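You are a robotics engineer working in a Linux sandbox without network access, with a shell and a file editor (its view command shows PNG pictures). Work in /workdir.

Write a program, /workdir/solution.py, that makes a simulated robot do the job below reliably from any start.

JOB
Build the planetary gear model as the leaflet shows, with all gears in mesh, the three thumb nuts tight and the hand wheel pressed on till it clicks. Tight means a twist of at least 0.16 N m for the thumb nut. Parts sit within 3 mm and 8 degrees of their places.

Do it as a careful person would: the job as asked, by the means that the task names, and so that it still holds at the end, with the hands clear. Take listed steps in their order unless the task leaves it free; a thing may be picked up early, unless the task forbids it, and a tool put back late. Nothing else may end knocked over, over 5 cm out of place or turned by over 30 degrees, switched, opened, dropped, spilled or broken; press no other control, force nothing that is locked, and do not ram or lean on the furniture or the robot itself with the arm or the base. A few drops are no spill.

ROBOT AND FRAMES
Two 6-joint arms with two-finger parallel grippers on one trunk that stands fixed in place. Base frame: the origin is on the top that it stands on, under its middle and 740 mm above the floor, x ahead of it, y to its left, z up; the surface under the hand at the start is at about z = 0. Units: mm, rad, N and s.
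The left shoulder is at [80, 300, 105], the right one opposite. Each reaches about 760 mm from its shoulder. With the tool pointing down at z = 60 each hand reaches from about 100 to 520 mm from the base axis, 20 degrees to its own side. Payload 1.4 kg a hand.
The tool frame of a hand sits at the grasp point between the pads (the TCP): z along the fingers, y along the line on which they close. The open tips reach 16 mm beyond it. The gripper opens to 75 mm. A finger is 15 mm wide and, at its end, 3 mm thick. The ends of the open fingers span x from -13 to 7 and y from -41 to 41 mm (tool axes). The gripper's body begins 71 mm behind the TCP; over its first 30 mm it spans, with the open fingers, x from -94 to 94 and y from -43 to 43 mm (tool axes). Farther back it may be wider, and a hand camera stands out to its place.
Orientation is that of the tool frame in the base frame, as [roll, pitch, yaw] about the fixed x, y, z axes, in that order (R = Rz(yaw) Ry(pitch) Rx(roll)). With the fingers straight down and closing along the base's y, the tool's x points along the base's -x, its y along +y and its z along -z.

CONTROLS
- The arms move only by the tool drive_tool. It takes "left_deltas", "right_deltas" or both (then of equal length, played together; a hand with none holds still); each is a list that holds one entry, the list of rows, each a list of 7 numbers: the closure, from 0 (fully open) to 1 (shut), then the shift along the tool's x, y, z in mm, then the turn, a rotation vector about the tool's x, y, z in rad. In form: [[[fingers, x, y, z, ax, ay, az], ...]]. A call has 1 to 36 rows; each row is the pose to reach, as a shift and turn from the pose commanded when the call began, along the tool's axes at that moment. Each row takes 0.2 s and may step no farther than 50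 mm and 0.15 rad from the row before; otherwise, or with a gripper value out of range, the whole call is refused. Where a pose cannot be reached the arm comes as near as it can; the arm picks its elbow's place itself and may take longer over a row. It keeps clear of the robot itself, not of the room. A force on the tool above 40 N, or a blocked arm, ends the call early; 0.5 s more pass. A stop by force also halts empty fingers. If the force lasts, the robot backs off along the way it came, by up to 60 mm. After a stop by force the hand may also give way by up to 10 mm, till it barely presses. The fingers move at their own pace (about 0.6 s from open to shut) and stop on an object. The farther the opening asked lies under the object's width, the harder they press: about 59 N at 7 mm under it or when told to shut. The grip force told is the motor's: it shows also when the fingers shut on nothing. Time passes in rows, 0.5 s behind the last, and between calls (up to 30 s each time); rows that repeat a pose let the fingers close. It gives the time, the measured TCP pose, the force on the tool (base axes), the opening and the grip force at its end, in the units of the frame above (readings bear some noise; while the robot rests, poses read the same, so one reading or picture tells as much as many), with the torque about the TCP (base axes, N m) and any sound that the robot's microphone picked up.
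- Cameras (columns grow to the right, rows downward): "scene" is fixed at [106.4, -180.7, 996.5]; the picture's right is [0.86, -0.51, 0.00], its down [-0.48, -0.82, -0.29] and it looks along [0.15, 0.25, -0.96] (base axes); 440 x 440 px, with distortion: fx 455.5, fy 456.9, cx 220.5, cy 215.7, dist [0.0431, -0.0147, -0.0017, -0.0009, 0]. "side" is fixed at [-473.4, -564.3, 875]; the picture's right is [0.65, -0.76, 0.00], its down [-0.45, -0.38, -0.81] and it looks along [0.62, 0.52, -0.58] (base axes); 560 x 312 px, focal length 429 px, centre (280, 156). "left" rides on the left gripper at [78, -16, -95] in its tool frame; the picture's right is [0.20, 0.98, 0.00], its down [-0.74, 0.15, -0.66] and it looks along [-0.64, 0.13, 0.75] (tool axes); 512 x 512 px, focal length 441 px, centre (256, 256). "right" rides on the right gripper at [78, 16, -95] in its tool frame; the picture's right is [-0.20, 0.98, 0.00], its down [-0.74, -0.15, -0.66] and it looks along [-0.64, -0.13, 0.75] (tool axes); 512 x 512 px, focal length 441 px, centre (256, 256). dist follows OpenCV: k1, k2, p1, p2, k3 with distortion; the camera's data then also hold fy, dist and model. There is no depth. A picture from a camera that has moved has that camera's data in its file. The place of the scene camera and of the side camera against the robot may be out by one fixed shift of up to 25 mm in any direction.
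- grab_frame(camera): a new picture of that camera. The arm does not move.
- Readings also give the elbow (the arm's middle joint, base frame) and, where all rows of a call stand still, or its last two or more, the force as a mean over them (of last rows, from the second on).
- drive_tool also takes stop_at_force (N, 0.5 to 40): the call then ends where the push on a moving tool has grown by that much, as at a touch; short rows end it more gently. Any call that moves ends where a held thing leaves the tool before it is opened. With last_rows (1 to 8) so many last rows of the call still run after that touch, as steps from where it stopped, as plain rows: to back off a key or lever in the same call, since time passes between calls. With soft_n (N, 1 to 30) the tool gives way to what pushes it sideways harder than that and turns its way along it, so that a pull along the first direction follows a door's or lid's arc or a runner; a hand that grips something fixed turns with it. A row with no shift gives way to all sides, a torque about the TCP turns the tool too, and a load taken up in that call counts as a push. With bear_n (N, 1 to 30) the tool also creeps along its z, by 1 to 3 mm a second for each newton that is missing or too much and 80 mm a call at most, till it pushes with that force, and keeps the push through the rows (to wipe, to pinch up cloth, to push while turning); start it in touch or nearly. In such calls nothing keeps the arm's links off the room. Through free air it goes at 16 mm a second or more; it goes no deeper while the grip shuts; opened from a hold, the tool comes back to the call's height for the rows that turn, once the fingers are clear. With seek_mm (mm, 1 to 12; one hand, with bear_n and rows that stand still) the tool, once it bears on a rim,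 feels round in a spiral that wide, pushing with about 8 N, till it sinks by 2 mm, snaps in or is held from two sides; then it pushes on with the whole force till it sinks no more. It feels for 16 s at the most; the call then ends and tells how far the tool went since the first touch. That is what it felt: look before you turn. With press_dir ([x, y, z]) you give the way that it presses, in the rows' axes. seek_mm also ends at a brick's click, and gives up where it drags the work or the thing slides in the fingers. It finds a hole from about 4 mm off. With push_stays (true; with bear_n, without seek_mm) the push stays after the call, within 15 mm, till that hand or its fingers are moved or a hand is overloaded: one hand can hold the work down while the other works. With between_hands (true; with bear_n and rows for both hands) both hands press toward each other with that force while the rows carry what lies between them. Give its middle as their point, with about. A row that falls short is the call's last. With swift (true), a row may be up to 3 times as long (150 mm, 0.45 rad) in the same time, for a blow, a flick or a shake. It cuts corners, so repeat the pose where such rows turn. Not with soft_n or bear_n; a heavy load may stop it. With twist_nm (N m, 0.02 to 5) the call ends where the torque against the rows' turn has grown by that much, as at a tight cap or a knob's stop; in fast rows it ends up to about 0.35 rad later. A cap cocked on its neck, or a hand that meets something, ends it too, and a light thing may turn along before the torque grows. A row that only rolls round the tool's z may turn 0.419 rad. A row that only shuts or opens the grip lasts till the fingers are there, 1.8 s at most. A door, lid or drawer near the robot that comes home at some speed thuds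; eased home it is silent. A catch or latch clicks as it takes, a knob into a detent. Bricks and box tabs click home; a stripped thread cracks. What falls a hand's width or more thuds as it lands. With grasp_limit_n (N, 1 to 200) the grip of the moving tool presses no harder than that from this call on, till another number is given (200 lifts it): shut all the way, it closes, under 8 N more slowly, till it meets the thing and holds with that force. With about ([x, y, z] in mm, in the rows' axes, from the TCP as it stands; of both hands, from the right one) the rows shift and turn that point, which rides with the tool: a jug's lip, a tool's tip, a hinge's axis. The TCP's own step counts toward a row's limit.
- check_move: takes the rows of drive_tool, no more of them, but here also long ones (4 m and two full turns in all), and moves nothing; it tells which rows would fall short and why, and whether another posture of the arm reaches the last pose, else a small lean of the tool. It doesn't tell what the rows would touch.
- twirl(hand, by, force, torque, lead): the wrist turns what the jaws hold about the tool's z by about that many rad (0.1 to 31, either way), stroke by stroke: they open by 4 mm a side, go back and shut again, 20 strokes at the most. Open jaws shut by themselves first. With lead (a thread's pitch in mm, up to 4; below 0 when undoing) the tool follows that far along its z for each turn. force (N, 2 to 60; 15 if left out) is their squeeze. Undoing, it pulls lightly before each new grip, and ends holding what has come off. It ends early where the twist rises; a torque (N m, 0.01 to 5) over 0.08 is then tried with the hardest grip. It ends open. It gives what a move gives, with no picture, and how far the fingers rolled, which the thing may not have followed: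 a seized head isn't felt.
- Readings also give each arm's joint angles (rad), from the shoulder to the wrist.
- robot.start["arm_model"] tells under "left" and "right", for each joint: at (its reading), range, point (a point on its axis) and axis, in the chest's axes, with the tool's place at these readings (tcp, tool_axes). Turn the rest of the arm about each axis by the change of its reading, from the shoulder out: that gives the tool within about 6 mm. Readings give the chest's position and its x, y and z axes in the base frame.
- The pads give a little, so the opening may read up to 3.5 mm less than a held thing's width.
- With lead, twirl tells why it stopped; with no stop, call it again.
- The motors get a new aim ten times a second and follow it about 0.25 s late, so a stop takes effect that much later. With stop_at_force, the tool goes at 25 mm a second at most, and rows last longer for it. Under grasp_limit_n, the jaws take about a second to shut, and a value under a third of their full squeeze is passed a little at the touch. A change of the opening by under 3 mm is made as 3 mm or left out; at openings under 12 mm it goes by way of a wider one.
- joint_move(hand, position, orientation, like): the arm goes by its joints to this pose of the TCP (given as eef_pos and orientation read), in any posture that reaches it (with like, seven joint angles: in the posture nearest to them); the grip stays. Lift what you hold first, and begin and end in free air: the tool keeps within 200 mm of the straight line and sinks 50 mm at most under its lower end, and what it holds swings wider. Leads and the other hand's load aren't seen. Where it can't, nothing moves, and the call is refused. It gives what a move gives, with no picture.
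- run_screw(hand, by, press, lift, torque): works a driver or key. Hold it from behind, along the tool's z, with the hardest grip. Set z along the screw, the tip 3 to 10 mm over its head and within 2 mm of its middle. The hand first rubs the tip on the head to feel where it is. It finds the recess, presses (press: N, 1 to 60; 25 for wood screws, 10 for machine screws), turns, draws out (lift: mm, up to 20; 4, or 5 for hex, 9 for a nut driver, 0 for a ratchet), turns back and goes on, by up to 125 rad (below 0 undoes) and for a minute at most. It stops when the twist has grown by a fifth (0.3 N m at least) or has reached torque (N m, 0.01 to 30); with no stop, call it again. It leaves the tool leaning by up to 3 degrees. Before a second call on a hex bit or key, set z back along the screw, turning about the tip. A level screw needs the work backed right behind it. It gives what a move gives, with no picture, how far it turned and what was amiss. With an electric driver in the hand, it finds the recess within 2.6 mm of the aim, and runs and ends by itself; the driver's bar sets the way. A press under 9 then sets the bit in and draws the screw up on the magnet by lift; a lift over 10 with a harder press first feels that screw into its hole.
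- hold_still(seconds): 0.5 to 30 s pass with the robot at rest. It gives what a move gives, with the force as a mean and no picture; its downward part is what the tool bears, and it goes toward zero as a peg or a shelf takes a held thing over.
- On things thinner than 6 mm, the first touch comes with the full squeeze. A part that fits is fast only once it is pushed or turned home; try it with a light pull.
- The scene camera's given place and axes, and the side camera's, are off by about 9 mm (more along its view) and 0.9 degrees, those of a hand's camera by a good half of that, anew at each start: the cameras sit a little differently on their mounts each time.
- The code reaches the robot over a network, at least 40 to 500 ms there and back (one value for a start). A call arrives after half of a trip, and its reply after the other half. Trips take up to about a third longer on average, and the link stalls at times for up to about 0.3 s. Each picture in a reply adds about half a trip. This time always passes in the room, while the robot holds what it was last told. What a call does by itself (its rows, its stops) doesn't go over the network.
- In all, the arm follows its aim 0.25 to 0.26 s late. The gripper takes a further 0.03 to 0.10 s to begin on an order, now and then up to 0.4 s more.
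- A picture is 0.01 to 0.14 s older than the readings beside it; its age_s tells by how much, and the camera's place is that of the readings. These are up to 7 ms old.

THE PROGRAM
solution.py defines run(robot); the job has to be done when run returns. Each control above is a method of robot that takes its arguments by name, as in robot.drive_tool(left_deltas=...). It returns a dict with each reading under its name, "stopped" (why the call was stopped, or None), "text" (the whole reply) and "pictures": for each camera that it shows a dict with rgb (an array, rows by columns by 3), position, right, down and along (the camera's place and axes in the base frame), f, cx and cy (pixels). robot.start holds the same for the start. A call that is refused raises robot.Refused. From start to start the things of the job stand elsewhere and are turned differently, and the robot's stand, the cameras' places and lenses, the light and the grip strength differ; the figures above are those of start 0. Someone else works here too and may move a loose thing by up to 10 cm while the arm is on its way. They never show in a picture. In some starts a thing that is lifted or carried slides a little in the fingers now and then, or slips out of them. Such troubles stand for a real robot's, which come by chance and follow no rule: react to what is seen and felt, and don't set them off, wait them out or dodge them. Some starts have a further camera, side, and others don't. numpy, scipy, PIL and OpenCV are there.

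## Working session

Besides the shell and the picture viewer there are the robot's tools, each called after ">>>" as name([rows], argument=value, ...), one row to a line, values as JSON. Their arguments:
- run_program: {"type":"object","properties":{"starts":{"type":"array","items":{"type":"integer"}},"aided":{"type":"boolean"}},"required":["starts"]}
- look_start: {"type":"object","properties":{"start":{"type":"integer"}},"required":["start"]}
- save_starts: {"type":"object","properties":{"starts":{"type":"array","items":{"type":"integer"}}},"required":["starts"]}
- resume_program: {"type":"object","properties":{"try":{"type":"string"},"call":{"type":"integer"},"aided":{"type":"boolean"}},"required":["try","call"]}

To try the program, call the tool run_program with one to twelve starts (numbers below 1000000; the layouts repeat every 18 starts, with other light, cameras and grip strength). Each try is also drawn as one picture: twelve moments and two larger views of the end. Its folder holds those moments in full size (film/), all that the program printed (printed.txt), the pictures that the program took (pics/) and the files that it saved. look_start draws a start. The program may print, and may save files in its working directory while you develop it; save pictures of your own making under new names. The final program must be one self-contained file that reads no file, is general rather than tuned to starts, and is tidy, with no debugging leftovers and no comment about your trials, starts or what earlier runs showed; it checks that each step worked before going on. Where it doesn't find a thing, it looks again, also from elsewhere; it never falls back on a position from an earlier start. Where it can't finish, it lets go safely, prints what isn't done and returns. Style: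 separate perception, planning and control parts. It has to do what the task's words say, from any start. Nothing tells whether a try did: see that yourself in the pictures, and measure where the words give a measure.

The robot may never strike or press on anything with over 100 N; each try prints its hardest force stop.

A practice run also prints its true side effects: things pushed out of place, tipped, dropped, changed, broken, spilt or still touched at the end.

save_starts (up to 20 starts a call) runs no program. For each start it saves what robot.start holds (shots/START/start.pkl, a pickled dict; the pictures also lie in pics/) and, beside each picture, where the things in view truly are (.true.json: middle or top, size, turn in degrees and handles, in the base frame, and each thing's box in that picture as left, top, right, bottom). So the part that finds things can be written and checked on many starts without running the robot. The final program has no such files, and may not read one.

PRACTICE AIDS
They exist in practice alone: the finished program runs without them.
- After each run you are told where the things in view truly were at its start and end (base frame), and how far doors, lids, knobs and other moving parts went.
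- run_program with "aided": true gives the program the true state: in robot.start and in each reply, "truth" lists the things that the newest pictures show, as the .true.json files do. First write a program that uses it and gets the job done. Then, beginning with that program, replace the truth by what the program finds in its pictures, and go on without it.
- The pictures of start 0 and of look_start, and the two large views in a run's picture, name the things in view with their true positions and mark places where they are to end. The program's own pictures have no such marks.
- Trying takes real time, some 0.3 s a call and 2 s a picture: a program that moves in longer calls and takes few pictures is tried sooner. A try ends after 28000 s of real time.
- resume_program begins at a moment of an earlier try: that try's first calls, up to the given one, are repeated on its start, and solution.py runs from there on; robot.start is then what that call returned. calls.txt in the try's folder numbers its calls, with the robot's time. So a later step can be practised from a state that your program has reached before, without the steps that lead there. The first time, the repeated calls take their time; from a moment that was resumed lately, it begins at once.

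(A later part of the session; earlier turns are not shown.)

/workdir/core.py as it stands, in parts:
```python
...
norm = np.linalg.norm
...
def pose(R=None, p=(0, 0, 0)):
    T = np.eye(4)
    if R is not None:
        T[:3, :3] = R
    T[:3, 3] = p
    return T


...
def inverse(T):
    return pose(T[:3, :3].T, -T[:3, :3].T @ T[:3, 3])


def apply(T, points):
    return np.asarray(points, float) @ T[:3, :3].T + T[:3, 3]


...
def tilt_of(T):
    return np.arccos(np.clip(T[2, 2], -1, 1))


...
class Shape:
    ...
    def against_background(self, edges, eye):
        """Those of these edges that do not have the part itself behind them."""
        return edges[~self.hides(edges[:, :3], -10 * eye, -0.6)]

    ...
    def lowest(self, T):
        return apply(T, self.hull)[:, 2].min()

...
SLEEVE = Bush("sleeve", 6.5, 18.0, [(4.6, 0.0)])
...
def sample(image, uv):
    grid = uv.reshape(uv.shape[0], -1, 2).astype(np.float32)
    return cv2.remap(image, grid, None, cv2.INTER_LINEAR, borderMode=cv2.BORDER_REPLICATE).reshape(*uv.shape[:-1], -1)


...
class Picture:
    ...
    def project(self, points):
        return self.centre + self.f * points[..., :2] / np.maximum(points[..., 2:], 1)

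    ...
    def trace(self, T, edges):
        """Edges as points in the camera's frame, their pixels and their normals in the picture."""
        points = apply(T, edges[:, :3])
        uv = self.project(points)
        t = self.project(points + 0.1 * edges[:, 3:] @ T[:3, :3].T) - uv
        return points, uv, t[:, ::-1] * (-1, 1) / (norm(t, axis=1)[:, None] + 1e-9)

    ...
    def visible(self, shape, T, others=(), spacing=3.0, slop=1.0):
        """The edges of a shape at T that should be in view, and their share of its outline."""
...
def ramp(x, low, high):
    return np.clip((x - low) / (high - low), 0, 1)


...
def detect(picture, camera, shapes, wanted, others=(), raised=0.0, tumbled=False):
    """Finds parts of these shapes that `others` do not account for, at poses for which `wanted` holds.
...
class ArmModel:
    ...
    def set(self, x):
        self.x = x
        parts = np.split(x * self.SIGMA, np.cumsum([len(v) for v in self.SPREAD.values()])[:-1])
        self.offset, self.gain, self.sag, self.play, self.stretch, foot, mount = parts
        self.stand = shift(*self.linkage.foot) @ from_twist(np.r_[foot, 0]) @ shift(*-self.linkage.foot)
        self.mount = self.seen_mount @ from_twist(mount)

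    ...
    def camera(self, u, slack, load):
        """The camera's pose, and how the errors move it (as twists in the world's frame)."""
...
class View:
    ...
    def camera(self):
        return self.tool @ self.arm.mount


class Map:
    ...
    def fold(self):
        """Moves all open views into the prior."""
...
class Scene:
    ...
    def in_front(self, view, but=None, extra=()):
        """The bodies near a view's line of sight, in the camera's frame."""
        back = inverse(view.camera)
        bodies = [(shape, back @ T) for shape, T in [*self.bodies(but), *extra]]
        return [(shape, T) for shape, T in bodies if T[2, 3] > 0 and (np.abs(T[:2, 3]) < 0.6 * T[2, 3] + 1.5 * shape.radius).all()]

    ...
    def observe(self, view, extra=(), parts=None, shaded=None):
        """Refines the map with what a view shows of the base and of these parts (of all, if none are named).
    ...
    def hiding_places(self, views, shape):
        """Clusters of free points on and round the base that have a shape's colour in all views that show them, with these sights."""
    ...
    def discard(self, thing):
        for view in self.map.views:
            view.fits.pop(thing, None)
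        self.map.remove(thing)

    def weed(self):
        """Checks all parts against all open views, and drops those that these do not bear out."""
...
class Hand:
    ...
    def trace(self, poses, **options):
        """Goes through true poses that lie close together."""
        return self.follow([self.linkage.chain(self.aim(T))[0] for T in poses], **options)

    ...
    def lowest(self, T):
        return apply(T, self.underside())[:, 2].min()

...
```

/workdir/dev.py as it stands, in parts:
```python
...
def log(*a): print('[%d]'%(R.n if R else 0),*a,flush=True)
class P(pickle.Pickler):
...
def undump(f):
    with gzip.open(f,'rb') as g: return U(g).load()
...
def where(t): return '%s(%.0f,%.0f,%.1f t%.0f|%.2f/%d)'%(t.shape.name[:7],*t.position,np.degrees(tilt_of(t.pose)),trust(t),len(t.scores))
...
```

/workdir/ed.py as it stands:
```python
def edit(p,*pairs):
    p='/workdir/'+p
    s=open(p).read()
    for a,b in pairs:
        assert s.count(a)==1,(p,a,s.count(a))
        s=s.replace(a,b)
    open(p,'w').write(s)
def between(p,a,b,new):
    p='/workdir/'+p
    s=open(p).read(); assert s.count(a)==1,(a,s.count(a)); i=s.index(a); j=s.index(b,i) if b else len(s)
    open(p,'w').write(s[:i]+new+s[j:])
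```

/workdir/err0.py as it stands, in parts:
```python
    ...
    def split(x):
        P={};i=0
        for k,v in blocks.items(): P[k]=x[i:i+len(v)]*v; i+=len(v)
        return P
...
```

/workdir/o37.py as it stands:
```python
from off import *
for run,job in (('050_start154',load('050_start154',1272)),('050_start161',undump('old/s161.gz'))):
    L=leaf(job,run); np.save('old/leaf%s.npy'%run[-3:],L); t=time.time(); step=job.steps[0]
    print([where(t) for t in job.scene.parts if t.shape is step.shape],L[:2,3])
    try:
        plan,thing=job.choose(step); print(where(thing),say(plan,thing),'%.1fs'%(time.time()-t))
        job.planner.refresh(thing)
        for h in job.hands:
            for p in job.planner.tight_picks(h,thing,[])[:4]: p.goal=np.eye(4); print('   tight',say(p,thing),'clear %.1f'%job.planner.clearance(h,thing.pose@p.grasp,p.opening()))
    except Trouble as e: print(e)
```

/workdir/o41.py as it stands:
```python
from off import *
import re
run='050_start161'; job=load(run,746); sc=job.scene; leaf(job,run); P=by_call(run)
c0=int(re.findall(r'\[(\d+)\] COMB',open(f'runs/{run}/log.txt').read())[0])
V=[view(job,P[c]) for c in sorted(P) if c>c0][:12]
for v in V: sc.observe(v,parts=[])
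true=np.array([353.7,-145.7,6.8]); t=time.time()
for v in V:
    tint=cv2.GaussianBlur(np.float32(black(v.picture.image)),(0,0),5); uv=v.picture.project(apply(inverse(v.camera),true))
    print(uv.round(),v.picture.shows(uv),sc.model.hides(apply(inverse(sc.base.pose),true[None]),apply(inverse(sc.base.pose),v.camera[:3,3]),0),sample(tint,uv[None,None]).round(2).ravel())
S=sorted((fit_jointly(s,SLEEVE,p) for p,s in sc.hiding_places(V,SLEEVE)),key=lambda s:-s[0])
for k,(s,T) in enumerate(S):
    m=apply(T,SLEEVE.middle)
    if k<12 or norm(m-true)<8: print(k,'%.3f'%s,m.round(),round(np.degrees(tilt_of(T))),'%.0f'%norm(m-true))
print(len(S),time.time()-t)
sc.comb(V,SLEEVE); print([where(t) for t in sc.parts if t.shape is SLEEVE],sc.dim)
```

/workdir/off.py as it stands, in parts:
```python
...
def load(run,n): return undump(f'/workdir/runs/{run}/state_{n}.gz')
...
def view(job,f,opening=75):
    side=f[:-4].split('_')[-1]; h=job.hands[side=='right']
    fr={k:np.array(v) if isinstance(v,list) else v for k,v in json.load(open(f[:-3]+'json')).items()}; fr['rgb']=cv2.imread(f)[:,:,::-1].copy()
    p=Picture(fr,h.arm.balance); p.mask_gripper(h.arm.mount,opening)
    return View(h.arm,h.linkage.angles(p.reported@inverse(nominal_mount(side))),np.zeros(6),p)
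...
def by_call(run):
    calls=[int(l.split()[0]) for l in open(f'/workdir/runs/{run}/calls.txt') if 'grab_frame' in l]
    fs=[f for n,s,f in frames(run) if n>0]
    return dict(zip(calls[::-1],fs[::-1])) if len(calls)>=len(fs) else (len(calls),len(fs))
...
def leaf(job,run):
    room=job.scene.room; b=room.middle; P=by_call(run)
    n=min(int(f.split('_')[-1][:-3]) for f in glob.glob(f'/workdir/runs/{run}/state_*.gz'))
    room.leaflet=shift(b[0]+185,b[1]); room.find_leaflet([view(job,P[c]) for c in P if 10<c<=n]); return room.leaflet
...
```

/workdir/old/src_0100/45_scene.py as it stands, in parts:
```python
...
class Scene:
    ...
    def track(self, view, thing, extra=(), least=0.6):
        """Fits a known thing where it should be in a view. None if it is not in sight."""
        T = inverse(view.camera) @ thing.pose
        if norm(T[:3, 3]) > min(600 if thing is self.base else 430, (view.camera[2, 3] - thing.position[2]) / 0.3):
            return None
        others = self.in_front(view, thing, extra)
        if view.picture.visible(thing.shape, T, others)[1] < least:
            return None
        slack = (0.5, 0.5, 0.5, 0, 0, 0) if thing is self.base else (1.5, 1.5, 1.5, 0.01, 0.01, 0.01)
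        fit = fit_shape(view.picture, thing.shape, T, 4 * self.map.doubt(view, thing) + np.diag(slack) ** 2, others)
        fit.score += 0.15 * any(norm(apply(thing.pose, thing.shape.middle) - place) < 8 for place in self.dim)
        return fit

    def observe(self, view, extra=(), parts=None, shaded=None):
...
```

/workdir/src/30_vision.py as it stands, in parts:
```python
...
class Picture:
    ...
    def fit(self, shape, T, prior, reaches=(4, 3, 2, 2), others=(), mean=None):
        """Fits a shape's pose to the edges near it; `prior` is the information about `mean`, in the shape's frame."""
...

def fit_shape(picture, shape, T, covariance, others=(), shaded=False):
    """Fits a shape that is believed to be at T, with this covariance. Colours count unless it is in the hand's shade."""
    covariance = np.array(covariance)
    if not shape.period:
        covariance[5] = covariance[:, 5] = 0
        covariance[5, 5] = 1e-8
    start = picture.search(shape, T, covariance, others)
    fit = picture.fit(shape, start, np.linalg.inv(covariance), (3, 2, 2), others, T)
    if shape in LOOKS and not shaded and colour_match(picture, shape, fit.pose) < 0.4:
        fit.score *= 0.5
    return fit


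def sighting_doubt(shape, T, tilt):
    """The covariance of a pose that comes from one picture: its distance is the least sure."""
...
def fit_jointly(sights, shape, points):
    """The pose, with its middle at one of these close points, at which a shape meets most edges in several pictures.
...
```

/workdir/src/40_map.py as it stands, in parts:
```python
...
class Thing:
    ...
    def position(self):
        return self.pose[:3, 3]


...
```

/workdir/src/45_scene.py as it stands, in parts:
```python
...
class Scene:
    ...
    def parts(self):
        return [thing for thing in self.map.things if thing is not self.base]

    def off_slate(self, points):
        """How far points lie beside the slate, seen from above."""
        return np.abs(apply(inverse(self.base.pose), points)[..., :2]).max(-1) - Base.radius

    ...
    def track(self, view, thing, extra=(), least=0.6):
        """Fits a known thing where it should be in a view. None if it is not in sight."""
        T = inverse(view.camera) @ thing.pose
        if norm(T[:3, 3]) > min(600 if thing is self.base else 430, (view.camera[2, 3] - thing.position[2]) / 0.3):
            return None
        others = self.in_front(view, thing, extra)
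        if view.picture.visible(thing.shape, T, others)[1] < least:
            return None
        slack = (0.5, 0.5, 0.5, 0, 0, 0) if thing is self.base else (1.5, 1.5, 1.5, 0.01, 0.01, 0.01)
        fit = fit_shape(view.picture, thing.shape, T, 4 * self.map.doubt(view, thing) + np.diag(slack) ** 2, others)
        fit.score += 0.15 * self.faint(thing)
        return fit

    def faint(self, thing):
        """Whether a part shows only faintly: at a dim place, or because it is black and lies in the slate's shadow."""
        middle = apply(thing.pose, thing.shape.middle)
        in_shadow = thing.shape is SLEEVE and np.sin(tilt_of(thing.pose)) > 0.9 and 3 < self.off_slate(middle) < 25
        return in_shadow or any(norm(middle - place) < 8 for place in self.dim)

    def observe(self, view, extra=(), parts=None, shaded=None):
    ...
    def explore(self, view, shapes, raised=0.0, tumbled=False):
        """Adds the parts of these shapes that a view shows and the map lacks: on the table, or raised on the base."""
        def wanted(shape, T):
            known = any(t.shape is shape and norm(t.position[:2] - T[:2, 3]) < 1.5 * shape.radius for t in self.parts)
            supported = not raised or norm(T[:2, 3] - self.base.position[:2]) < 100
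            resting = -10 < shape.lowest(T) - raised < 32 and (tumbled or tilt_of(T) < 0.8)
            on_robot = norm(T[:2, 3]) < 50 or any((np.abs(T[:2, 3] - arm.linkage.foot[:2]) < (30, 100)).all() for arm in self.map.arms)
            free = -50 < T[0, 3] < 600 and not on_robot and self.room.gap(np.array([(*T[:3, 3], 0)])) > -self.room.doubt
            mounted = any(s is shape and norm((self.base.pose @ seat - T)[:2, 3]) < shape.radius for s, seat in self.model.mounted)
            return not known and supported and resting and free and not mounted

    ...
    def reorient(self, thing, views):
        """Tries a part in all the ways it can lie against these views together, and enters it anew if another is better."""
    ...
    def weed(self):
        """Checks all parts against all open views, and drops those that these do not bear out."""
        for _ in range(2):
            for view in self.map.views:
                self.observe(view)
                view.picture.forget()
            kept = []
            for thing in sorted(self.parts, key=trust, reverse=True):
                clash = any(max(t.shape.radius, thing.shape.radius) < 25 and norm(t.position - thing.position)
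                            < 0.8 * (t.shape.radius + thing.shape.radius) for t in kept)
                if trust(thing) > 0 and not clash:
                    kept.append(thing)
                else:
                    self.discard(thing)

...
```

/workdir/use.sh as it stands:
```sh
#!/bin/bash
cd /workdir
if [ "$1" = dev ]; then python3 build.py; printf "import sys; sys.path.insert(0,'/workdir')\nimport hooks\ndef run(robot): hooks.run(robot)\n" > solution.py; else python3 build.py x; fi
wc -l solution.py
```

```bash
cd /workdir && cat > o43.py <<'EOF'
from off import *
import sys,core
def darkness(pic,shape,T,others=()):
    eye=inverse(T)[:3,3]; e=shape.against_background(pic.visible(shape,T,others)[0],eye)
    if len(e)<4: return 0,0
    _,uv,n=pic.trace(T,e); mid=pic.project(apply(T,shape.middle)); out=np.sum((uv-mid)*n,1); n=n*np.sign(out)[:,None]
    r=shape.radius*pic.f/T[2,3]; k=np.abs(out)>0.7*r
    d=2.5
    a,b=(np.log(sample(pic.image,(uv+s*d*n)[None])[0].mean(1)+10) for s in (1,-1))
    x=(a-b)[k]
    return np.mean(ramp(x,0.0,0.2)),np.median(x)
run,st,lo,hi,true={'a':('050_start154',625,636,752,[(515,-224,9)]),'b':('050_start161',746,747,900,[(353.7,-145.7,6.8)]),'c':('050_start154',763,766,897,[(575,-194,6.5)])}[sys.argv[1]]
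job=load(run,st); sc=job.scene; leaf(job,run); P=by_call(run); true=np.array(true,float)
for t in [t for t in sc.parts if t.shape is SLEEVE]: sc.discard(t)
for c in sorted(c for c in P if lo<=c<=hi):
    v=view(job,P[c]); sc.observe(v,parts=[]); others=sc.in_front(v)
    cands=[(f.pose,f.score,f.seen) for s,f in detect(v.picture,v.camera,[SLEEVE],lambda s,T:-10<s.lowest(T)<32 and T[0,3]<600,others,0,True)]
    for T,s,seen in cands:
        m=apply(T,SLEEVE.middle); q=apply(inverse(v.camera),true); ok=min(norm(v.picture.project(q)-v.picture.project(m),axis=1))<8
        print('TRUE ' if ok else 'false',c,apply(v.camera,m).round(),'t%.0f'%np.degrees(tilt_of(v.camera@T)),'d%.0f'%norm(m),'score %.2f'%s,'dark %.2f %.2f'%darkness(v.picture,SLEEVE,T,others),flush=True)
    sc.map.fold()
EOF
(timeout 170 python3 o43.py a > r1.txt 2>&1; timeout 100 python3 o43.py c >> r1.txt 2>&1) & timeout 240 python3 o43.py b > r2.txt 2>&1; wait; cat r1.txt r2.txt | sort -s -k1,1 | cut -c1-100
```

```text
TRUE  737 [ 521. -225.    5.] t41 d325 score 0.72 dark 1.00 1.81
TRUE  739 [ 517. -223.    5.] t0 d240 score 0.64 dark 1.00 1.18
TRUE  741 [ 516. -225.    5.] t1 d239 score 0.55 dark 0.83 1.04
TRUE  743 [ 516. -224.    8.] t55 d246 score 0.63 dark 1.00 1.11
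TRUE  770 [ 580. -195.    1.] t91 d298 score 0.52 dark 1.00 1.06
TRUE  772 [ 579. -191.    1.] t93 d284 score 0.51 dark 1.00 1.00
TRUE  774 [ 580. -196.    0.] t92 d284 score 0.54 dark 1.00 1.03
TRUE  776 [ 582. -195.    1.] t89 d305 score 0.52 dark 1.00 1.13
TRUE  794 [ 580. -193.    1.] t89 d324 score 0.53 dark 1.00 1.10
TRUE  796 [ 578. -192.    1.] t92 d282 score 0.52 dark 1.00 1.06
TRUE  798 [ 580. -196.    1.] t88 d279 score 0.54 dark 1.00 1.07
TRUE  800 [ 580. -195.    2.] t89 d300 score 0.51 dark 1.00 1.09
TRUE  804 [ 564. -194.   10.] t55 d357 score 0.56 dark 0.96 1.82
false 636 [341. -48.  20.] t53 d375 score 0.50 dark 0.87 0.54
false 642 [ 74. 210.   7.] t75 d220 score 0.71 dark 0.84 0.91
false 642 [157. 286.   6.] t83 d236 score 0.52 dark 0.78 1.21
false 645 [341. -12.  17.] t1 d225 score 0.51 dark 0.49 -0.02
false 645 [257.  47.  11.] t51 d269 score 0.70 dark 0.91 0.94
false 658 [107. 714.  18.] t89 d399 score 0.52 dark 0.66 1.01
false 662 [136. 834.  15.] t61 d323 score 0.54 dark 0.09 -0.03
false 662 [ 56. 917.  11.] t89 d373 score 0.85 dark 0.99 1.62
false 664 [208. 855.   9.] t68 d378 score 0.68 dark 0.03 -0.68
false 664 [117. 876.  15.] t88 d378 score 0.59 dark 0.68 1.39
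false 664 [193. 853.  14.] t63 d371 score 0.55 dark 0.34 0.01
false 670 [348. 544.  11.] t61 d251 score 0.56 dark 0.69 2.05
false 670 [351. 623.   4.] t76 d304 score 0.56 dark 0.76 0.62
false 672 [360. 519.  14.] t55 d245 score 0.53 dark 0.12 -0.02
false 674 [316. 605.   9.] t69 d268 score 0.67 dark 0.92 0.72
false 691 [340. -18.  19.] t28 d220 score 0.53 dark 0.96 0.66
false 691 [341. -73.  13.] t15 d204 score 0.51 dark 0.93 0.57
false 691 [258.  44.  15.] t51 d266 score 0.67 dark 0.87 0.85
false 698 [233.   3.  12.] t69 d268 score 0.60 dark 0.63 1.41
false 698 [296.  53.  12.] t62 d269 score 0.71 dark 0.78 1.49
false 706 [397. 259.   9.] t48 d368 score 0.57 dark 0.18 -1.96
false 710 [254. -41.   6.] t79 d292 score 0.83 dark 0.00 -0.84
false 714 [342. -57.  15.] t55 d365 score 0.51 dark 0.93 0.52
false 743 [ 455. -135.   14.] t69 d228 score 0.54 dark 0.90 0.55
false 745 [341. -73.  13.] t22 d215 score 0.50 dark 0.93 0.64
false 748 [555. -43.   6.] t102 d383 score 0.62 dark 0.79 1.45
false 748 [549. -92.  14.] t39 d398 score 0.61 dark 0.77 1.43
false 768 [ 457. -131.    9.] t58 d245 score 0.61 dark 0.97 0.90
false 768 [549. -29.  12.] t43 d332 score 0.53 dark 0.69 1.42
false 778 [602.  82.  14.] t46 d379 score 0.51 dark 0.62 0.13
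false 780 [340. -17.  17.] t36 d240 score 0.58 dark 0.98 0.61
false 780 [343. -71.   6.] t25 d225 score 0.50 dark 0.91 0.59
false 780 [551. -22.  13.] t38 d353 score 0.61 dark 0.77 1.43
false 782 [257.  43.  16.] t50 d268 score 0.75 dark 1.00 0.87
false 788 [341. -74.  14.] t28 d226 score 0.50 dark 0.96 0.70
false 792 [550. -25.  14.] t35 d376 score 0.62 dark 0.62 0.52
false 800 [ 456. -132.   12.] t68 d232 score 0.56 dark 0.91 0.71
false 800 [547. -75.  13.] t48 d303 score 0.70 dark 0.80 1.45
false 807 [305.  51.  13.] t69 d219 score 0.62 dark 0.64 1.53
false 807 [555. -43.   6.] t102 d386 score 0.64 dark 0.81 1.46
false 809 [398. 259.   8.] t48 d365 score 0.57 dark 0.22 -2.08
false 816 [340.  -9.  12.] t52 d312 score 0.51 dark 0.89 1.23
false 821 [314.  50.   8.] t67 d224 score 0.58 dark 0.59 1.59
false 821 [554. -39.   9.] t44 d351 score 0.74 dark 0.88 1.46
false 823 [557. -49.   9.] t36 d409 score 0.66 dark 0.83 1.42
false 844 [237. 161.   8.] t39 d445 score 0.50 dark 0.25 -0.92
false 844 [ 16. -25.  16.] t45 d263 score 0.52 dark 0.05 -1.65
false 857 [248. 259.   5.] t89 d278 score 0.67 dark 0.47 -0.15
false 857 [242.  61.  13.] t44 d332 score 0.57 dark 0.71 1.40
false 860 [341. -12.  17.] t1 d223 score 0.51 dark 0.48 -0.06
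false 860 [257.  45.  13.] t51 d264 score 0.71 dark 0.94 0.98
false 881 [337. 682.   9.] t78 d337 score 0.55 dark 0.14 -0.48
false 883 [311. 591.  18.] t57 d314 score 0.51 dark 0.90 0.44
false 885 [319. 742.  10.] t83 d373 score 0.58 dark 0.64 0.89
false 885 [341. 598.   2.] t89 d274 score 0.53 dark 0.06 -0.80
false 887 [318. 706.  16.] t76 d288 score 0.65 dark 0.91 0.48
false 887 [288. 758.  13.] t47 d310 score 0.58 dark 0.75 1.18
false 891 [109. 712.  19.] t89 d399 score 0.53 dark 0.69 1.18
false 893 [233. 734.  13.] t61 d244 score 0.71 dark 0.81 1.34
false 895 [ 62. 923.   9.] t90 d373 score 0.82 dark 0.97 1.49
false 897 [119. 881.  13.] t90 d382 score 0.57 dark 0.72 1.39
false 897 [215. 876.  14.] t66 d391 score 0.72 dark 0.91 1.04
false 764 [309. 350.  26.] t84 d216 score 0.67 dark 0.70 0.71
false 764 [322. 434.   3.] t74 d252 score 0.51 dark 0.76 0.72
false 764 [247. 645.   6.] t75 d351 score 0.66 dark 0.73 0.51
false 764 [419. 517.  12.] t44 d334 score 0.51 dark 0.61 0.74
false 766 [350. 516.  12.] t38 d355 score 0.58 dark 0.60 0.26
false 768 [315. 359.  12.] t90 d244 score 0.61 dark 0.22 -0.71
false 768 [312. 353.  17.] t75 d239 score 0.57 dark 0.78 0.47
false 768 [393. 357.  19.] t40 d289 score 0.59 dark 0.76 1.43
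false 770 [322. 343.   4.] t117 d243 score 0.57 dark 0.67 0.36
false 770 [319. 397.  12.] t62 d247 score 0.52 dark 0.72 0.84
false 770 [339. 398.  10.] t90 d259 score 0.62 dark 0.24 -0.08
false 772 [288. 574.  10.] t78 d354 score 0.59 dark 0.61 0.33
false 772 [288. 528.  10.] t80 d317 score 0.54 dark 0.79 0.45
false 772 [355. 548.  17.] t64 d342 score 0.55 dark 0.34 0.06
false 772 [238. 617.  11.] t33 d389 score 0.61 dark 0.84 0.47
false 774 [407. 425.  12.] t90 d305 score 0.65 dark 0.67 1.76
false 774 [229. 535.  12.] t67 d225 score 0.60 dark 0.79 1.33
false 774 [319. 351.  10.] t57 d262 score 0.69 dark 0.90 1.50
false 774 [444. 520.   3.] t40 d347 score 0.56 dark 0.69 0.67
false 774 [434. 355.   9.] t40 d338 score 0.54 dark 0.03 -1.42
false 776 [316. 376.  12.] t90 d246 score 0.72 dark 0.89 1.66
false 776 [329. 499.  16.] t79 d291 score 0.51 dark 0.80 0.46
false 776 [333. 423.   6.] t73 d269 score 0.51 dark 0.75 0.50
false 776 [417. 429.  13.] t44 d320 score 0.53 dark 0.64 0.62
false 778 [170. 574.   5.] t69 d301 score 0.54 dark 0.66 0.70
false 778 [210. 670.  13.] t64 d379 score 0.66 dark 0.84 1.21
false 778 [191. 657.  10.] t64 d365 score 0.60 dark 0.16 -1.48
false 780 [259. 615.  16.] t77 d248 score 0.51 dark 0.57 0.17
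false 782 [125. 758.  19.] t34 d331 score 0.52 dark 0.67 0.60
false 782 [149. 541.   2.] t101 d228 score 0.57 dark 0.74 0.63
false 782 [143. 576.  11.] t66 d229 score 0.51 dark 0.60 0.18
false 782 [206. 539.   3.] t58 d253 score 0.68 dark 0.82 1.07
false 782 [145. 607.   6.] t67 d246 score 0.55 dark 0.63 0.34
false 782 [207. 646.  15.] t53 d285 score 0.59 dark 0.71 0.39
false 782 [218. 700.  13.] t47 d323 score 0.51 dark 0.63 0.24
false 782 [221. 736.  10.] t40 d351 score 0.64 dark 0.64 0.13
false 784 [152. 783.   5.] t90 d372 score 0.60 dark 0.78 1.53
false 786 [-18. 882.  18.] t32 d466 score 0.51 dark 0.57 0.18
false 788 [229. 591.   3.] t88 d242 score 0.63 dark 0.70 1.34
false 788 [173. 583.   5.] t69 d216 score 0.56 dark 0.69 0.36
false 788 [169. 618.  19.] t69 d203 score 0.51 dark 0.67 0.28
false 788 [172. 662.  11.] t69 d221 score 0.51 dark 0.71 0.29
false 788 [172. 684.  11.] t69 d229 score 0.58 dark 0.73 0.32
false 788 [175. 712.   5.] t69 d247 score 0.55 dark 0.70 0.43
false 788 [277. 684.   6.] t99 d281 score 0.50 dark 0.65 0.21
false 788 [250. 809.  11.] t43 d327 score 0.57 dark 0.66 0.22
false 790 [275. 565.   6.] t66 d233 score 0.51 dark 0.72 0.33
false 790 [327. 645.   9.] t98 d278 score 0.65 dark 0.88 0.51
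false 790 [246. 855.  10.] t89 d382 score 0.61 dark 0.21 -1.26
false 792 [-32. 850.  19.] t32 d453 score 0.54 dark 0.63 1.19
false 792 [144. 528.  -0.] t90 d236 score 0.83 dark 0.63 0.96
false 792 [276. 646.  16.] t78 d221 score 0.50 dark 0.55 0.12
false 794 [219. 577.   7.] t60 d242 score 0.63 dark 0.75 1.04
false 796 [272. 897.   7.] t93 d425 score 0.52 dark 0.61 0.31
false 796 [257. 797.  13.] t67 d338 score 0.59 dark 0.78 1.27
false 804 [ 35. -11.  12.] t89 d278 score 0.61 dark 0.07 -0.72
false 809 [ 336. -157.   17.] t63 d288 score 0.55 dark 0.81 0.65
false 809 [ 331. -208.   13.] t46 d273 score 0.51 dark 0.86 0.62
false 811 [ 332. -212.   18.] t7 d195 score 0.50 dark 0.49 0.03
false 815 [ 334. -269.    9.] t27 d223 score 0.55 dark 0.09 -0.28
false 815 [ 335. -208.   10.] t19 d210 score 0.52 dark 0.13 -0.20
false 824 [322. 342.  13.] t65 d235 score 0.59 dark 0.75 1.00
false 824 [431. 395.  21.] t48 d307 score 0.60 dark 0.70 1.37
false 824 [354. 510.  16.] t38 d351 score 0.58 dark 0.60 0.25
false 826 [312. 352.  17.] t77 d232 score 0.58 dark 0.68 1.02
false 826 [426. 384.   8.] t43 d311 score 0.64 dark 0.05 -1.32
false 828 [308. 345.  21.] t90 d237 score 0.52 dark 0.73 1.07
false 830 [303. 347.  23.] t90 d256 score 0.55 dark 0.71 1.11
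false 830 [424. 419.  13.] t86 d368 score 0.58 dark 0.79 1.86
false 832 [372. 431.   5.] t90 d303 score 0.52 dark 0.32 -0.41
false 832 [345. 517.  15.] t38 d346 score 0.57 dark 0.60 0.27
false 834 [320. 349.   4.] t82 d250 score 0.52 dark 0.89 1.16
false 834 [318. 355.   6.] t90 d247 score 0.64 dark 0.16 -1.90
false 836 [307. 349.  20.] t90 d249 score 0.55 dark 0.72 1.04
false 836 [406. 413.  12.] t91 d335 score 0.57 dark 0.70 1.57
false 838 [302. 628.  12.] t43 d331 score 0.56 dark 0.54 0.12
false 840 [262. 822.  14.] t72 d461 score 0.51 dark 0.83 1.47
false 840 [320. 671.   8.] t97 d335 score 0.60 dark 0.71 0.37
false 842 [316. 505.   9.] t90 d251 score 0.75 dark 0.94 0.99
false 842 [410. 512.   7.] t89 d312 score 0.69 dark 0.87 1.32
false 842 [401. 515.  11.] t89 d301 score 0.65 dark 0.78 1.12
false 844 [321. 509.   9.] t86 d221 score 0.56 dark 0.27 -0.00
false 844 [335. 660.   7.] t55 d276 score 0.59 dark 0.75 0.42
false 844 [345. 709.  13.] t47 d306 score 0.51 dark 0.53 0.12
false 844 [275. 757.   7.] t77 d329 score 0.70 dark 0.85 0.54
false 847 [ 518. -515.   10.] t87 d299 score 0.74 dark 0.95 1.89
false 860 [340. 351.   3.] t91 d252 score 0.57 dark 0.03 -0.75
false 862 [307. 357.  25.] t72 d227 score 0.58 dark 0.74 1.18
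false 862 [389. 355.  19.] t41 d284 score 0.55 dark 0.67 0.91
false 864 [315. 345.  12.] t80 d242 score 0.60 dark 0.64 0.39
false 864 [319. 384.   8.] t90 d258 score 0.56 dark 0.15 -2.04
false 866 [317. 347.  11.] t82 d234 score 0.59 dark 0.77 1.25
false 868 [327. 337.  11.] t90 d235 score 0.50 dark 0.58 0.74
false 868 [379. 415.   6.] t90 d300 score 0.50 dark 0.35 0.02
false 868 [445. 324.  11.] t68 d292 score 0.74 dark 0.84 0.81
false 870 [312. 352.  17.] t78 d232 score 0.63 dark 0.72 1.01
false 870 [333. 350.  -0.] t90 d258 score 0.66 dark 0.22 -1.98
false 872 [317. 346.   9.] t82 d243 score 0.62 dark 0.82 1.25
false 872 [321. 398.   2.] t111 d265 score 0.53 dark 0.70 0.79
false 875 [ 537. -219.   13.] t35 d381 score 0.59 dark 0.71 1.37
false 882 [ 251. -132.   15.] t35 d334 score 0.87 dark 0.97 1.89
false 895 [ 334. -205.   10.] t43 d263 score 0.55 dark 0.84 0.50
```

```bash
cd /workdir && cat > e1.py <<'EOF'
from ed import *
edit('src/30_vision.py',
('''def fit_shape(picture, shape, T, covariance, others=(), shaded=False):''',
'''def darkness(picture, shape, T, others):
    """The share of a shape's silhouette along which it is darker than what lies behind it."""
    edges = shape.against_background(picture.visible(shape, T, others)[0], inverse(T)[:3, 3])
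    if len(edges) < 6:
        return 0.0
    _, uv, normal = picture.trace(T, edges)
    out = np.sum((uv - picture.project(apply(T, shape.middle))) * normal, 1)
    outside, inside = (np.log(sample(picture.image, (uv + k * np.sign(out)[:, None] * normal)[None])[0].mean(1) + 10) for k in (2.5, -2.5))
    outer = np.abs(out) > 0.7 * shape.radius * picture.f / T[2, 3]
    return np.sum(ramp(outside - inside, 0.0, 0.2) * outer) / max(outer.sum(), 1)


def fit_shape(picture, shape, T, covariance, others=(), shaded=False):'''),
('''        fit.score *= 0.5
    return fit
''','''        fit.score *= 0.5
    elif shape is SLEEVE and not shaded:
        fit.score += 0.6 * (max(darkness(picture, shape, fit.pose, others), 0.5) - 0.8)
    return fit
'''))
edit('src/45_scene.py',('''        fit.score += 0.15 * self.faint(thing)
        return fit

    def faint(self, thing):
        """Whether a part shows only faintly: at a dim place, or because it is black and lies in the slate's shadow."""
        middle = apply(thing.pose, thing.shape.middle)
        in_shadow = thing.shape is SLEEVE and np.sin(tilt_of(thing.pose)) > 0.9 and 3 < self.off_slate(middle) < 25
        return in_shadow or any(norm(middle - place) < 8 for place in self.dim)
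''','''        fit.score += 0.15 * any(norm(apply(thing.pose, thing.shape.middle) - place) < 8 for place in self.dim)
        return fit
'''))
EOF
python3 e1.py; ./use.sh dev; python3 lint.py | tail -1; cat > o44.py <<'EOF'
from off import *
import re
def series(run,job,things,calls,label):
    sc=job.scene; P=by_call(run); out={t:[] for t in things}; sc.dim=[]; leaf(job,run)
    for c in sorted(c for c in P if c in calls):
        v=view(job,P[c]); sc.observe(v,parts=[])
        for t in things:
            f=sc.track(v,t)
            if f: out[t].append('%.2f/%.2f'%(f.score,darkness(v.picture,SLEEVE,f.pose,sc.in_front(v,t))))
        sc.map.fold()
    for t in things: print(label,where(t),*out[t],flush=True)
job=undump('old/s161.gz'); series('050_start161',job,[t for t in job.scene.parts if t.shape is SLEEVE],set(range(516,600))|set(range(872,900)),'shadow')
for run in ('050_start146','050_start155','050_start160','045_start133'):
    n=min(int(f.split('_')[-1][:-3]) for f in glob.glob(f'runs/{run}/state_*.gz')); job=load(run,n)
    series(run,job,[t for t in job.scene.parts if t.shape is SLEEVE],set(range(30,n)),run)
EOF
python3 o44.py; grep -l "take.*sleeve(.* t[789][0-9]|" runs/*/log.txt; grep -h "take.*sleeve([-0-9]*,[-0-9]*,\(2[0-9]\|3[0-9]\)" runs/*/log.txt | cut -c1-120 | head
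```

```text
3 solution.py
long lines []
shadow sleeve(347,-152,6.6 t89|0.40/3) 0.43/0.72 0.37/0.66 0.29/0.45 0.40/0.67 0.43/0.70 0.28/0.45 0.41/0.66 0.35/0.61 0.40/0.61 0.37/0.65 0.36/0.60 0.36/0.55 0.42/0.74 0.38/0.64 0.32/0.45 0.39/0.67 0.36/0.60 0.34/0.56 0.42/0.70 0.30/0.51 0.40/0.74 0.33/0.61 0.30/0.52 0.29/0.53 0.30/0.51 0.41/0.68 0.36/0.62 0.31/0.33 0.51/0.77 0.63/0.87 0.39/0.66 0.35/0.60
050_start146 sleeve(385,-171,5.9 t0|2.23/17) 0.65/1.00 0.64/1.00 0.74/0.99 0.75/1.00 0.76/0.94 0.55/0.79 0.61/0.94 0.81/1.00 0.69/1.00 0.71/1.00 0.78/1.00 0.65/1.00 0.67/0.99 0.72/0.91 0.50/0.56 0.54/0.68 0.84/1.00
050_start146 sleeve(384,-231,6.2 t0|2.08/19) 0.69/1.00 0.69/1.00 0.66/1.00 0.68/0.99 0.81/1.00 0.69/1.00 0.68/1.00 0.54/0.74 0.82/1.00 0.68/1.00 0.74/1.00 0.69/1.00 0.78/1.00 0.65/1.00 0.83/1.00 0.63/0.89 0.57/0.75 0.61/0.79 0.65/0.87 0.57/1.00 0.79/1.00
050_start146 sleeve(334,-376,0.3 t0|0.79/9) 0.62/1.00 0.64/1.00 0.67/1.00 0.60/0.83 0.71/0.99 0.61/1.00 0.70/1.00 0.69/1.00 0.71/1.00 0.68/1.00 0.78/1.00 0.65/1.00
050_start155 sleeve(399,-104,5.9 t0|2.03/11) 0.71/1.00 0.72/1.00 0.78/1.00 0.86/1.00 0.66/0.77 0.83/1.00 0.78/1.00 0.65/0.78 0.85/1.00 0.78/1.00
050_start155 sleeve(400,-164,6.0 t0|2.60/14) 0.79/1.00 0.74/1.00 0.80/1.00 0.52/0.50 0.63/0.74 0.87/1.00 0.87/1.00 0.78/1.00 0.77/1.00 0.80/0.94 0.76/1.00 0.73/0.94 0.80/0.94 0.82/1.00
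050_start155 sleeve(401,-224,6.1 t0|2.61/16) 0.75/1.00 0.73/1.00 0.76/1.00 0.63/0.99 0.87/1.00 0.71/1.00 0.80/0.98 0.70/1.00 0.72/0.94 0.84/1.00 0.76/1.00 0.84/1.00 0.74/1.00 0.83/1.00 0.73/1.00 0.87/1.00 0.72/0.84 0.82/1.00 0.76/1.00
050_start160 sleeve(389,-271,6.1 t0|1.89/19) 0.62/1.00 0.62/1.00 0.68/1.00 0.66/0.83 0.63/1.00 0.62/1.00 0.53/0.66 0.69/0.97 0.72/0.89 0.65/0.85 0.59/0.82 0.64/0.88 0.82/1.00 0.67/0.94 0.72/1.00 0.65/1.00 0.66/1.00 0.71/1.00 0.75/1.00 0.55/0.79
050_start160 sleeve(389,-211,6.1 t0|1.80/16) 0.64/1.00 0.67/1.00 0.67/1.00 0.62/1.00 0.81/1.00 0.61/1.00 0.62/1.00 0.43/0.53 0.53/0.72 0.83/1.00 0.73/1.00 0.69/0.97 0.69/1.00 0.74/1.00
050_start160 sleeve(388,-331,6.1 t0|1.87/21) 0.63/1.00 0.63/1.00 0.65/1.00 0.62/0.87 0.74/0.94 0.68/1.00 0.64/1.00 0.80/1.00 0.71/1.00 0.56/0.84 0.67/0.88 0.68/1.00 0.62/1.00 0.80/1.00 0.65/1.00 0.74/1.00 0.65/1.00 0.68/1.00 0.66/1.00 0.82/1.00 0.57/0.83 0.66/0.86 0.75/1.00 0.67/0.97
045_start133 sleeve(340,-9,5.9 t0|2.40/13) 0.79/1.00 0.91/1.00 0.77/1.00 0.77/0.99 0.88/1.00 0.76/0.93 0.69/0.71 0.58/0.51 0.76/0.88
045_start133 sleeve(339,-69,6.1 t0|3.31/14) 0.82/1.00 0.87/1.00 0.56/0.52 0.81/1.00 0.86/0.98 0.73/0.74 0.93/1.00 0.56/0.52 0.65/0.74 0.87/1.00 0.66/0.68 0.73/0.73
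045_start133 sleeve(339,-129,6.2 t0|2.78/13) 0.82/1.00 0.86/1.00 0.76/0.96 0.84/0.99 0.92/1.00 0.84/1.00 0.65/0.65 0.81/0.99 0.93/1.00 0.44/0.53 0.55/0.50 0.63/0.73 0.83/1.00 0.62/0.65
runs/036_start64/log.txt
runs/039_start78/log.txt
runs/043_start95/log.txt
runs/050_start154/log.txt
runs/051_start161/log.txt
```

```bash
cd /workdir && cat > e1.py <<'EOF'
from ed import *
edit('src/30_vision.py',('''        fit.score += 0.6 * (max(darkness(picture, shape, fit.pose, others), 0.5) - 0.8)
''','''        fit.score += np.interp(darkness(picture, shape, fit.pose, others), (0.2, 0.45, 0.82, 1.0), (-0.15, 0, 0, 0.12))
'''),
('''    outside, inside = (np.log(sample(picture.image, (uv + k * np.sign(out)[:, None] * normal)[None])[0].mean(1) + 10) for k in (2.5, -2.5))
''','''    step = 2.5 * np.sign(out)[:, None] * normal
    outside, inside = np.log(sample(picture.image, np.array([uv + step, uv - step])).mean(2) + 10)
'''),
('''    if len(edges) < 6:
        return 0.0
    _, uv, normal = picture.trace(T, edges)
    out =''','''    if len(edges) < 6:
        return 0.5
    _, uv, normal = picture.trace(T, edges)
    out ='''))
edit('o41.py',("print(len(S),time.time()-t)","print(len(S),time.time()-t); sc.dim=[]"),("S=sorted((fit_jointly(s,SLEEVE,p) for p,s in sc.hiding_places(V,SLEEVE)),key=lambda s:-s[0])","S=[]"))
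open('o41.py','a').write("sc.weed(); print([where(t) for t in sc.parts if t.shape is SLEEVE])\n")
EOF
python3 e1.py; ./use.sh dev; python3 lint.py | tail -1; python3 o41.py | tail -2 & (timeout 100 python3 o43.py c | grep TRUE); wait; grep -n "take.*sleeve(.* t[789][0-9]|" runs/0{36,39,43}*/log.txt | cut -c1-150
```

```text
3 solution.py
long lines []
TRUE  770 [ 580. -195.    1.] t91 d298 score 0.64 dark 1.00 1.06
TRUE  772 [ 577. -193.    4.] t92 d281 score 0.57 dark 1.00 0.98
TRUE  772 [ 568. -198.   12.] t56 d267 score 0.62 dark 1.00 1.01
TRUE  774 [ 578. -196.    2.] t18 d281 score 0.52 dark 1.00 0.99
TRUE  774 [ 579. -196.    2.] t91 d282 score 0.59 dark 1.00 1.03
TRUE  776 [ 576. -196.    6.] t14 d298 score 0.50 dark 1.00 0.96
TRUE  776 [ 577. -196.    6.] t93 d298 score 0.60 dark 1.00 1.01
TRUE  790 [ 549. -182.   17.] t58 d399 score 0.52 dark 0.88 0.94
TRUE  794 [ 573. -194.    7.] t13 d314 score 0.51 dark 1.00 0.81
TRUE  796 [ 578. -192.    1.] t92 d282 score 0.64 dark 1.00 1.06
TRUE  798 [ 581. -196.   -1.] t85 d281 score 0.60 dark 1.00 1.00
TRUE  798 [ 579. -196.    2.] t92 d278 score 0.67 dark 1.00 1.02
TRUE  800 [ 570. -196.    6.] t45 d289 score 0.57 dark 0.93 1.08
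TRUE  804 [ 564. -194.   10.] t55 d357 score 0.66 dark 0.96 1.82
['sleeve(361,-139,7.4 t98|0.00/0)'] [array([ 354.4 , -145.14,    6.25])]
['sleeve(361,-140,6.3 t90|0.88/5)']
runs/036_start64/log.txt:40:[187] take right sleeve(212,-189,7.0 t89|0.45/7) cost 12.0 RELAY [ 150.64 -180.39    1.78] tilt 0.68
runs/039_start78/log.txt:613:[642] take right sleeve(373,-122,12.1 t90|0.97/8) cost 12.8 RELAY [ 198.65 -175.56   19.08] tilt 0.68
runs/043_start95/log.txt:545:[534] take right sleeve(380,-108,11.8 t90|0.42/6) cost 12.4 RELAY [ 190.99 -176.25    1.44] tilt 0.75
runs/043_start95/log.txt:650:[694] take right sleeve(380,-108,12.1 t90|0.32/9) cost 13.5 RELAY [ 192.45 -179.69    1.43] tilt 0.60
```

```bash
cd /workdir && grep -n "class Thing" -A22 src/40_map.py; grep -n "shape.middle)" src/*.py | cut -c1-170
```

```text
67:class Thing:
68-    shape: Shape
69-    pose: np.ndarray
70-    level: float = None     # the height of what it lies flat on, if that is known
71-    scores: dict = field(default_factory=dict)
72-
73-    @property
74-    def position(self):
75-        return self.pose[:3, 3]
76-
77-
78-@dataclass(eq=False)
79-class View:
80-    """One picture: the arm's state, what was fitted in it, and the error that is the picture's own."""
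81-    arm: ArmModel
82-    u: np.ndarray
83-    slack: np.ndarray
84-    picture: Picture
85-    fits: dict = field(default_factory=dict)
86-    jitter: np.ndarray = field(default_factory=lambda: np.zeros(6))
87-    number: object = field(default_factory=object)
88-
89-    @property
src/30_vision.py:367:    out = np.sum((uv - picture.project(apply(T, shape.middle))) * normal, 1)
src/30_vision.py:393:    return adjoint(shift(*shape.middle)) @ own @ adjoint(shift(*shape.middle)).T
src/30_vision.py:452:            starts += [(shift(*p - shape.middle), True) for p in patches(picture, camera, shape, raised + 3 + shape.middle[2])]
src/30_vision.py:459:                other = (fit_tumbled(picture, camera, shape, apply(T, shape.middle), raised + 2, others) if tumbled and likely
src/45_scene.py:130:        fit.score += 0.15 * any(norm(apply(thing.pose, thing.shape.middle) - place) < 8 for place in self.dim)
src/45_scene.py:203:        shape, middle = thing.shape, apply(thing.pose, thing.shape.middle)
src/45_scene.py:241:            middle = apply(T, shape.middle)
src/45_scene.py:252:            self.dim.append(apply(best[1], shape.middle))
src/50_plan.py:300:            reach = (hull - apply(thing.pose, shape.middle)) @ R[:, 1]
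src/50_plan.py:303:                tool = pose(R, apply(thing.pose, shape.middle)) @ shift(0.5 + offset, reach.max() - width / 2, 4 - TIP)
```

```bash
cd /workdir && cat > e1.py <<'EOF'
from ed import *
edit('src/40_map.py',('''        return self.pose[:3, 3]


@dataclass(eq=False)
class View:''','''        return self.pose[:3, 3]

    @property
    def middle(self):
        return apply(self.pose, self.shape.middle)

    def offsets(self, other):
        """How far another thing's underside and middle lie from its own."""
        return np.array([other.position - self.position, other.middle - self.middle])


@dataclass(eq=False)
class View:'''))
edit('src/45_scene.py',('norm(apply(thing.pose, thing.shape.middle) - place) < 8','norm(thing.middle - place) < 8'),
('shape, middle = thing.shape, apply(thing.pose, thing.shape.middle)','shape, middle = thing.shape, thing.middle'),
('''norm(t.position[:2] - T[:2, 3]) < 1.5 * shape.radius for t in self.parts)''','''norm(t.offsets(Thing(shape, T))[:, :2], axis=1).min() < 1.5 * shape.radius for t in self.parts)'''),
('''< 25 and norm(t.position - thing.position)
''','''< 25 and norm(t.offsets(thing), axis=1).min()
'''))
edit('src/50_plan.py',('(hull - apply(thing.pose, shape.middle))','(hull - thing.middle)'),('pose(R, apply(thing.pose, shape.middle))','pose(R, thing.middle)'))
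EOF
python3 e1.py; ./use.sh dev; python3 lint.py; python3 o41.py | tail -2 & python3 o37.py | tail -6; python3 - <<'EOF'
from off import *
run='050_start154'; job=load(run,625); sc=job.scene; leaf(job,run); P=by_call(run)
for c in (737,739,741,743):
    v=view(job,P[c]); sc.observe(v)
    if c==737: sc.explore(v,[SLEEVE],0,True); t=sc.parts[-1]
sc.reorient(t,sc.map.views[-3:]); sc.weed(); print([where(t) for t in sc.parts])
EOF
wait; ./use.sh clean; echo full > mode.txt; python3 -c "import solution" ; wc -l solution.py; cp -r src old/src_0137
```

```text
3 solution.py
unused globals set()
unknown attrs {'Refused', 'start', 'hold_still', 'grab_frame', '__dict__', 'drive_tool'}
unused attrs {'y', 'k'}
long lines []
['sleeve(347,-152,6.6 t89|0.40/3)'] [521.47 -54.68]
sleeve(347,-152,6.6 t89|0.40/3) right cost 18.8 w 22.0 give 9.0 slant 0.20 head -90 tcp [ 353.7 -150.5   18.1] goal [205.   6.  15.] t124 2.1s
   tight right cost 8.4 w 22.0 give 9.0 slant 0.20 head -90 tcp [ 353.7 -150.5   18.1] goal [0. 0. 0.] t0 clear 3.4
   tight right cost 8.4 w 22.0 give 9.0 slant 0.00 head -90 tcp [ 353.7 -148.2   18.8] goal [0. 0. 0.] t0 clear 3.9
   tight right cost 9.6 w 20.5 give 7.5 slant 0.60 head 75 tcp [ 351.2 -155.    18.2] goal [0. 0. 0.] t0 clear 2.8
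   tight right cost 9.8 w 22.0 give 9.0 slant 0.60 head 90 tcp [ 353.7 -155.4   18.2] goal [0. 0. 0.] t0 clear 3.1
['thumb n(460,-5,5.5 t0|3.27/22)', 'bridge(419,307,19.8 t0|4.11/22)', 'hand wh(425,-186,6.0 t0|5.50/25)', 'thumb n(461,-124,5.7 t0|5.02/36)', 'thumb n(460,-64,5.6 t0|3.53/25)', 'sleeve(514,-224,-0.0 t0|0.43/4)']
['sleeve(361,-139,7.4 t98|0.00/0)'] [array([ 354.4 , -145.14,    6.25])]
['sleeve(361,-140,6.3 t90|0.88/5)']
2850 solution.py
2850 solution.py
```

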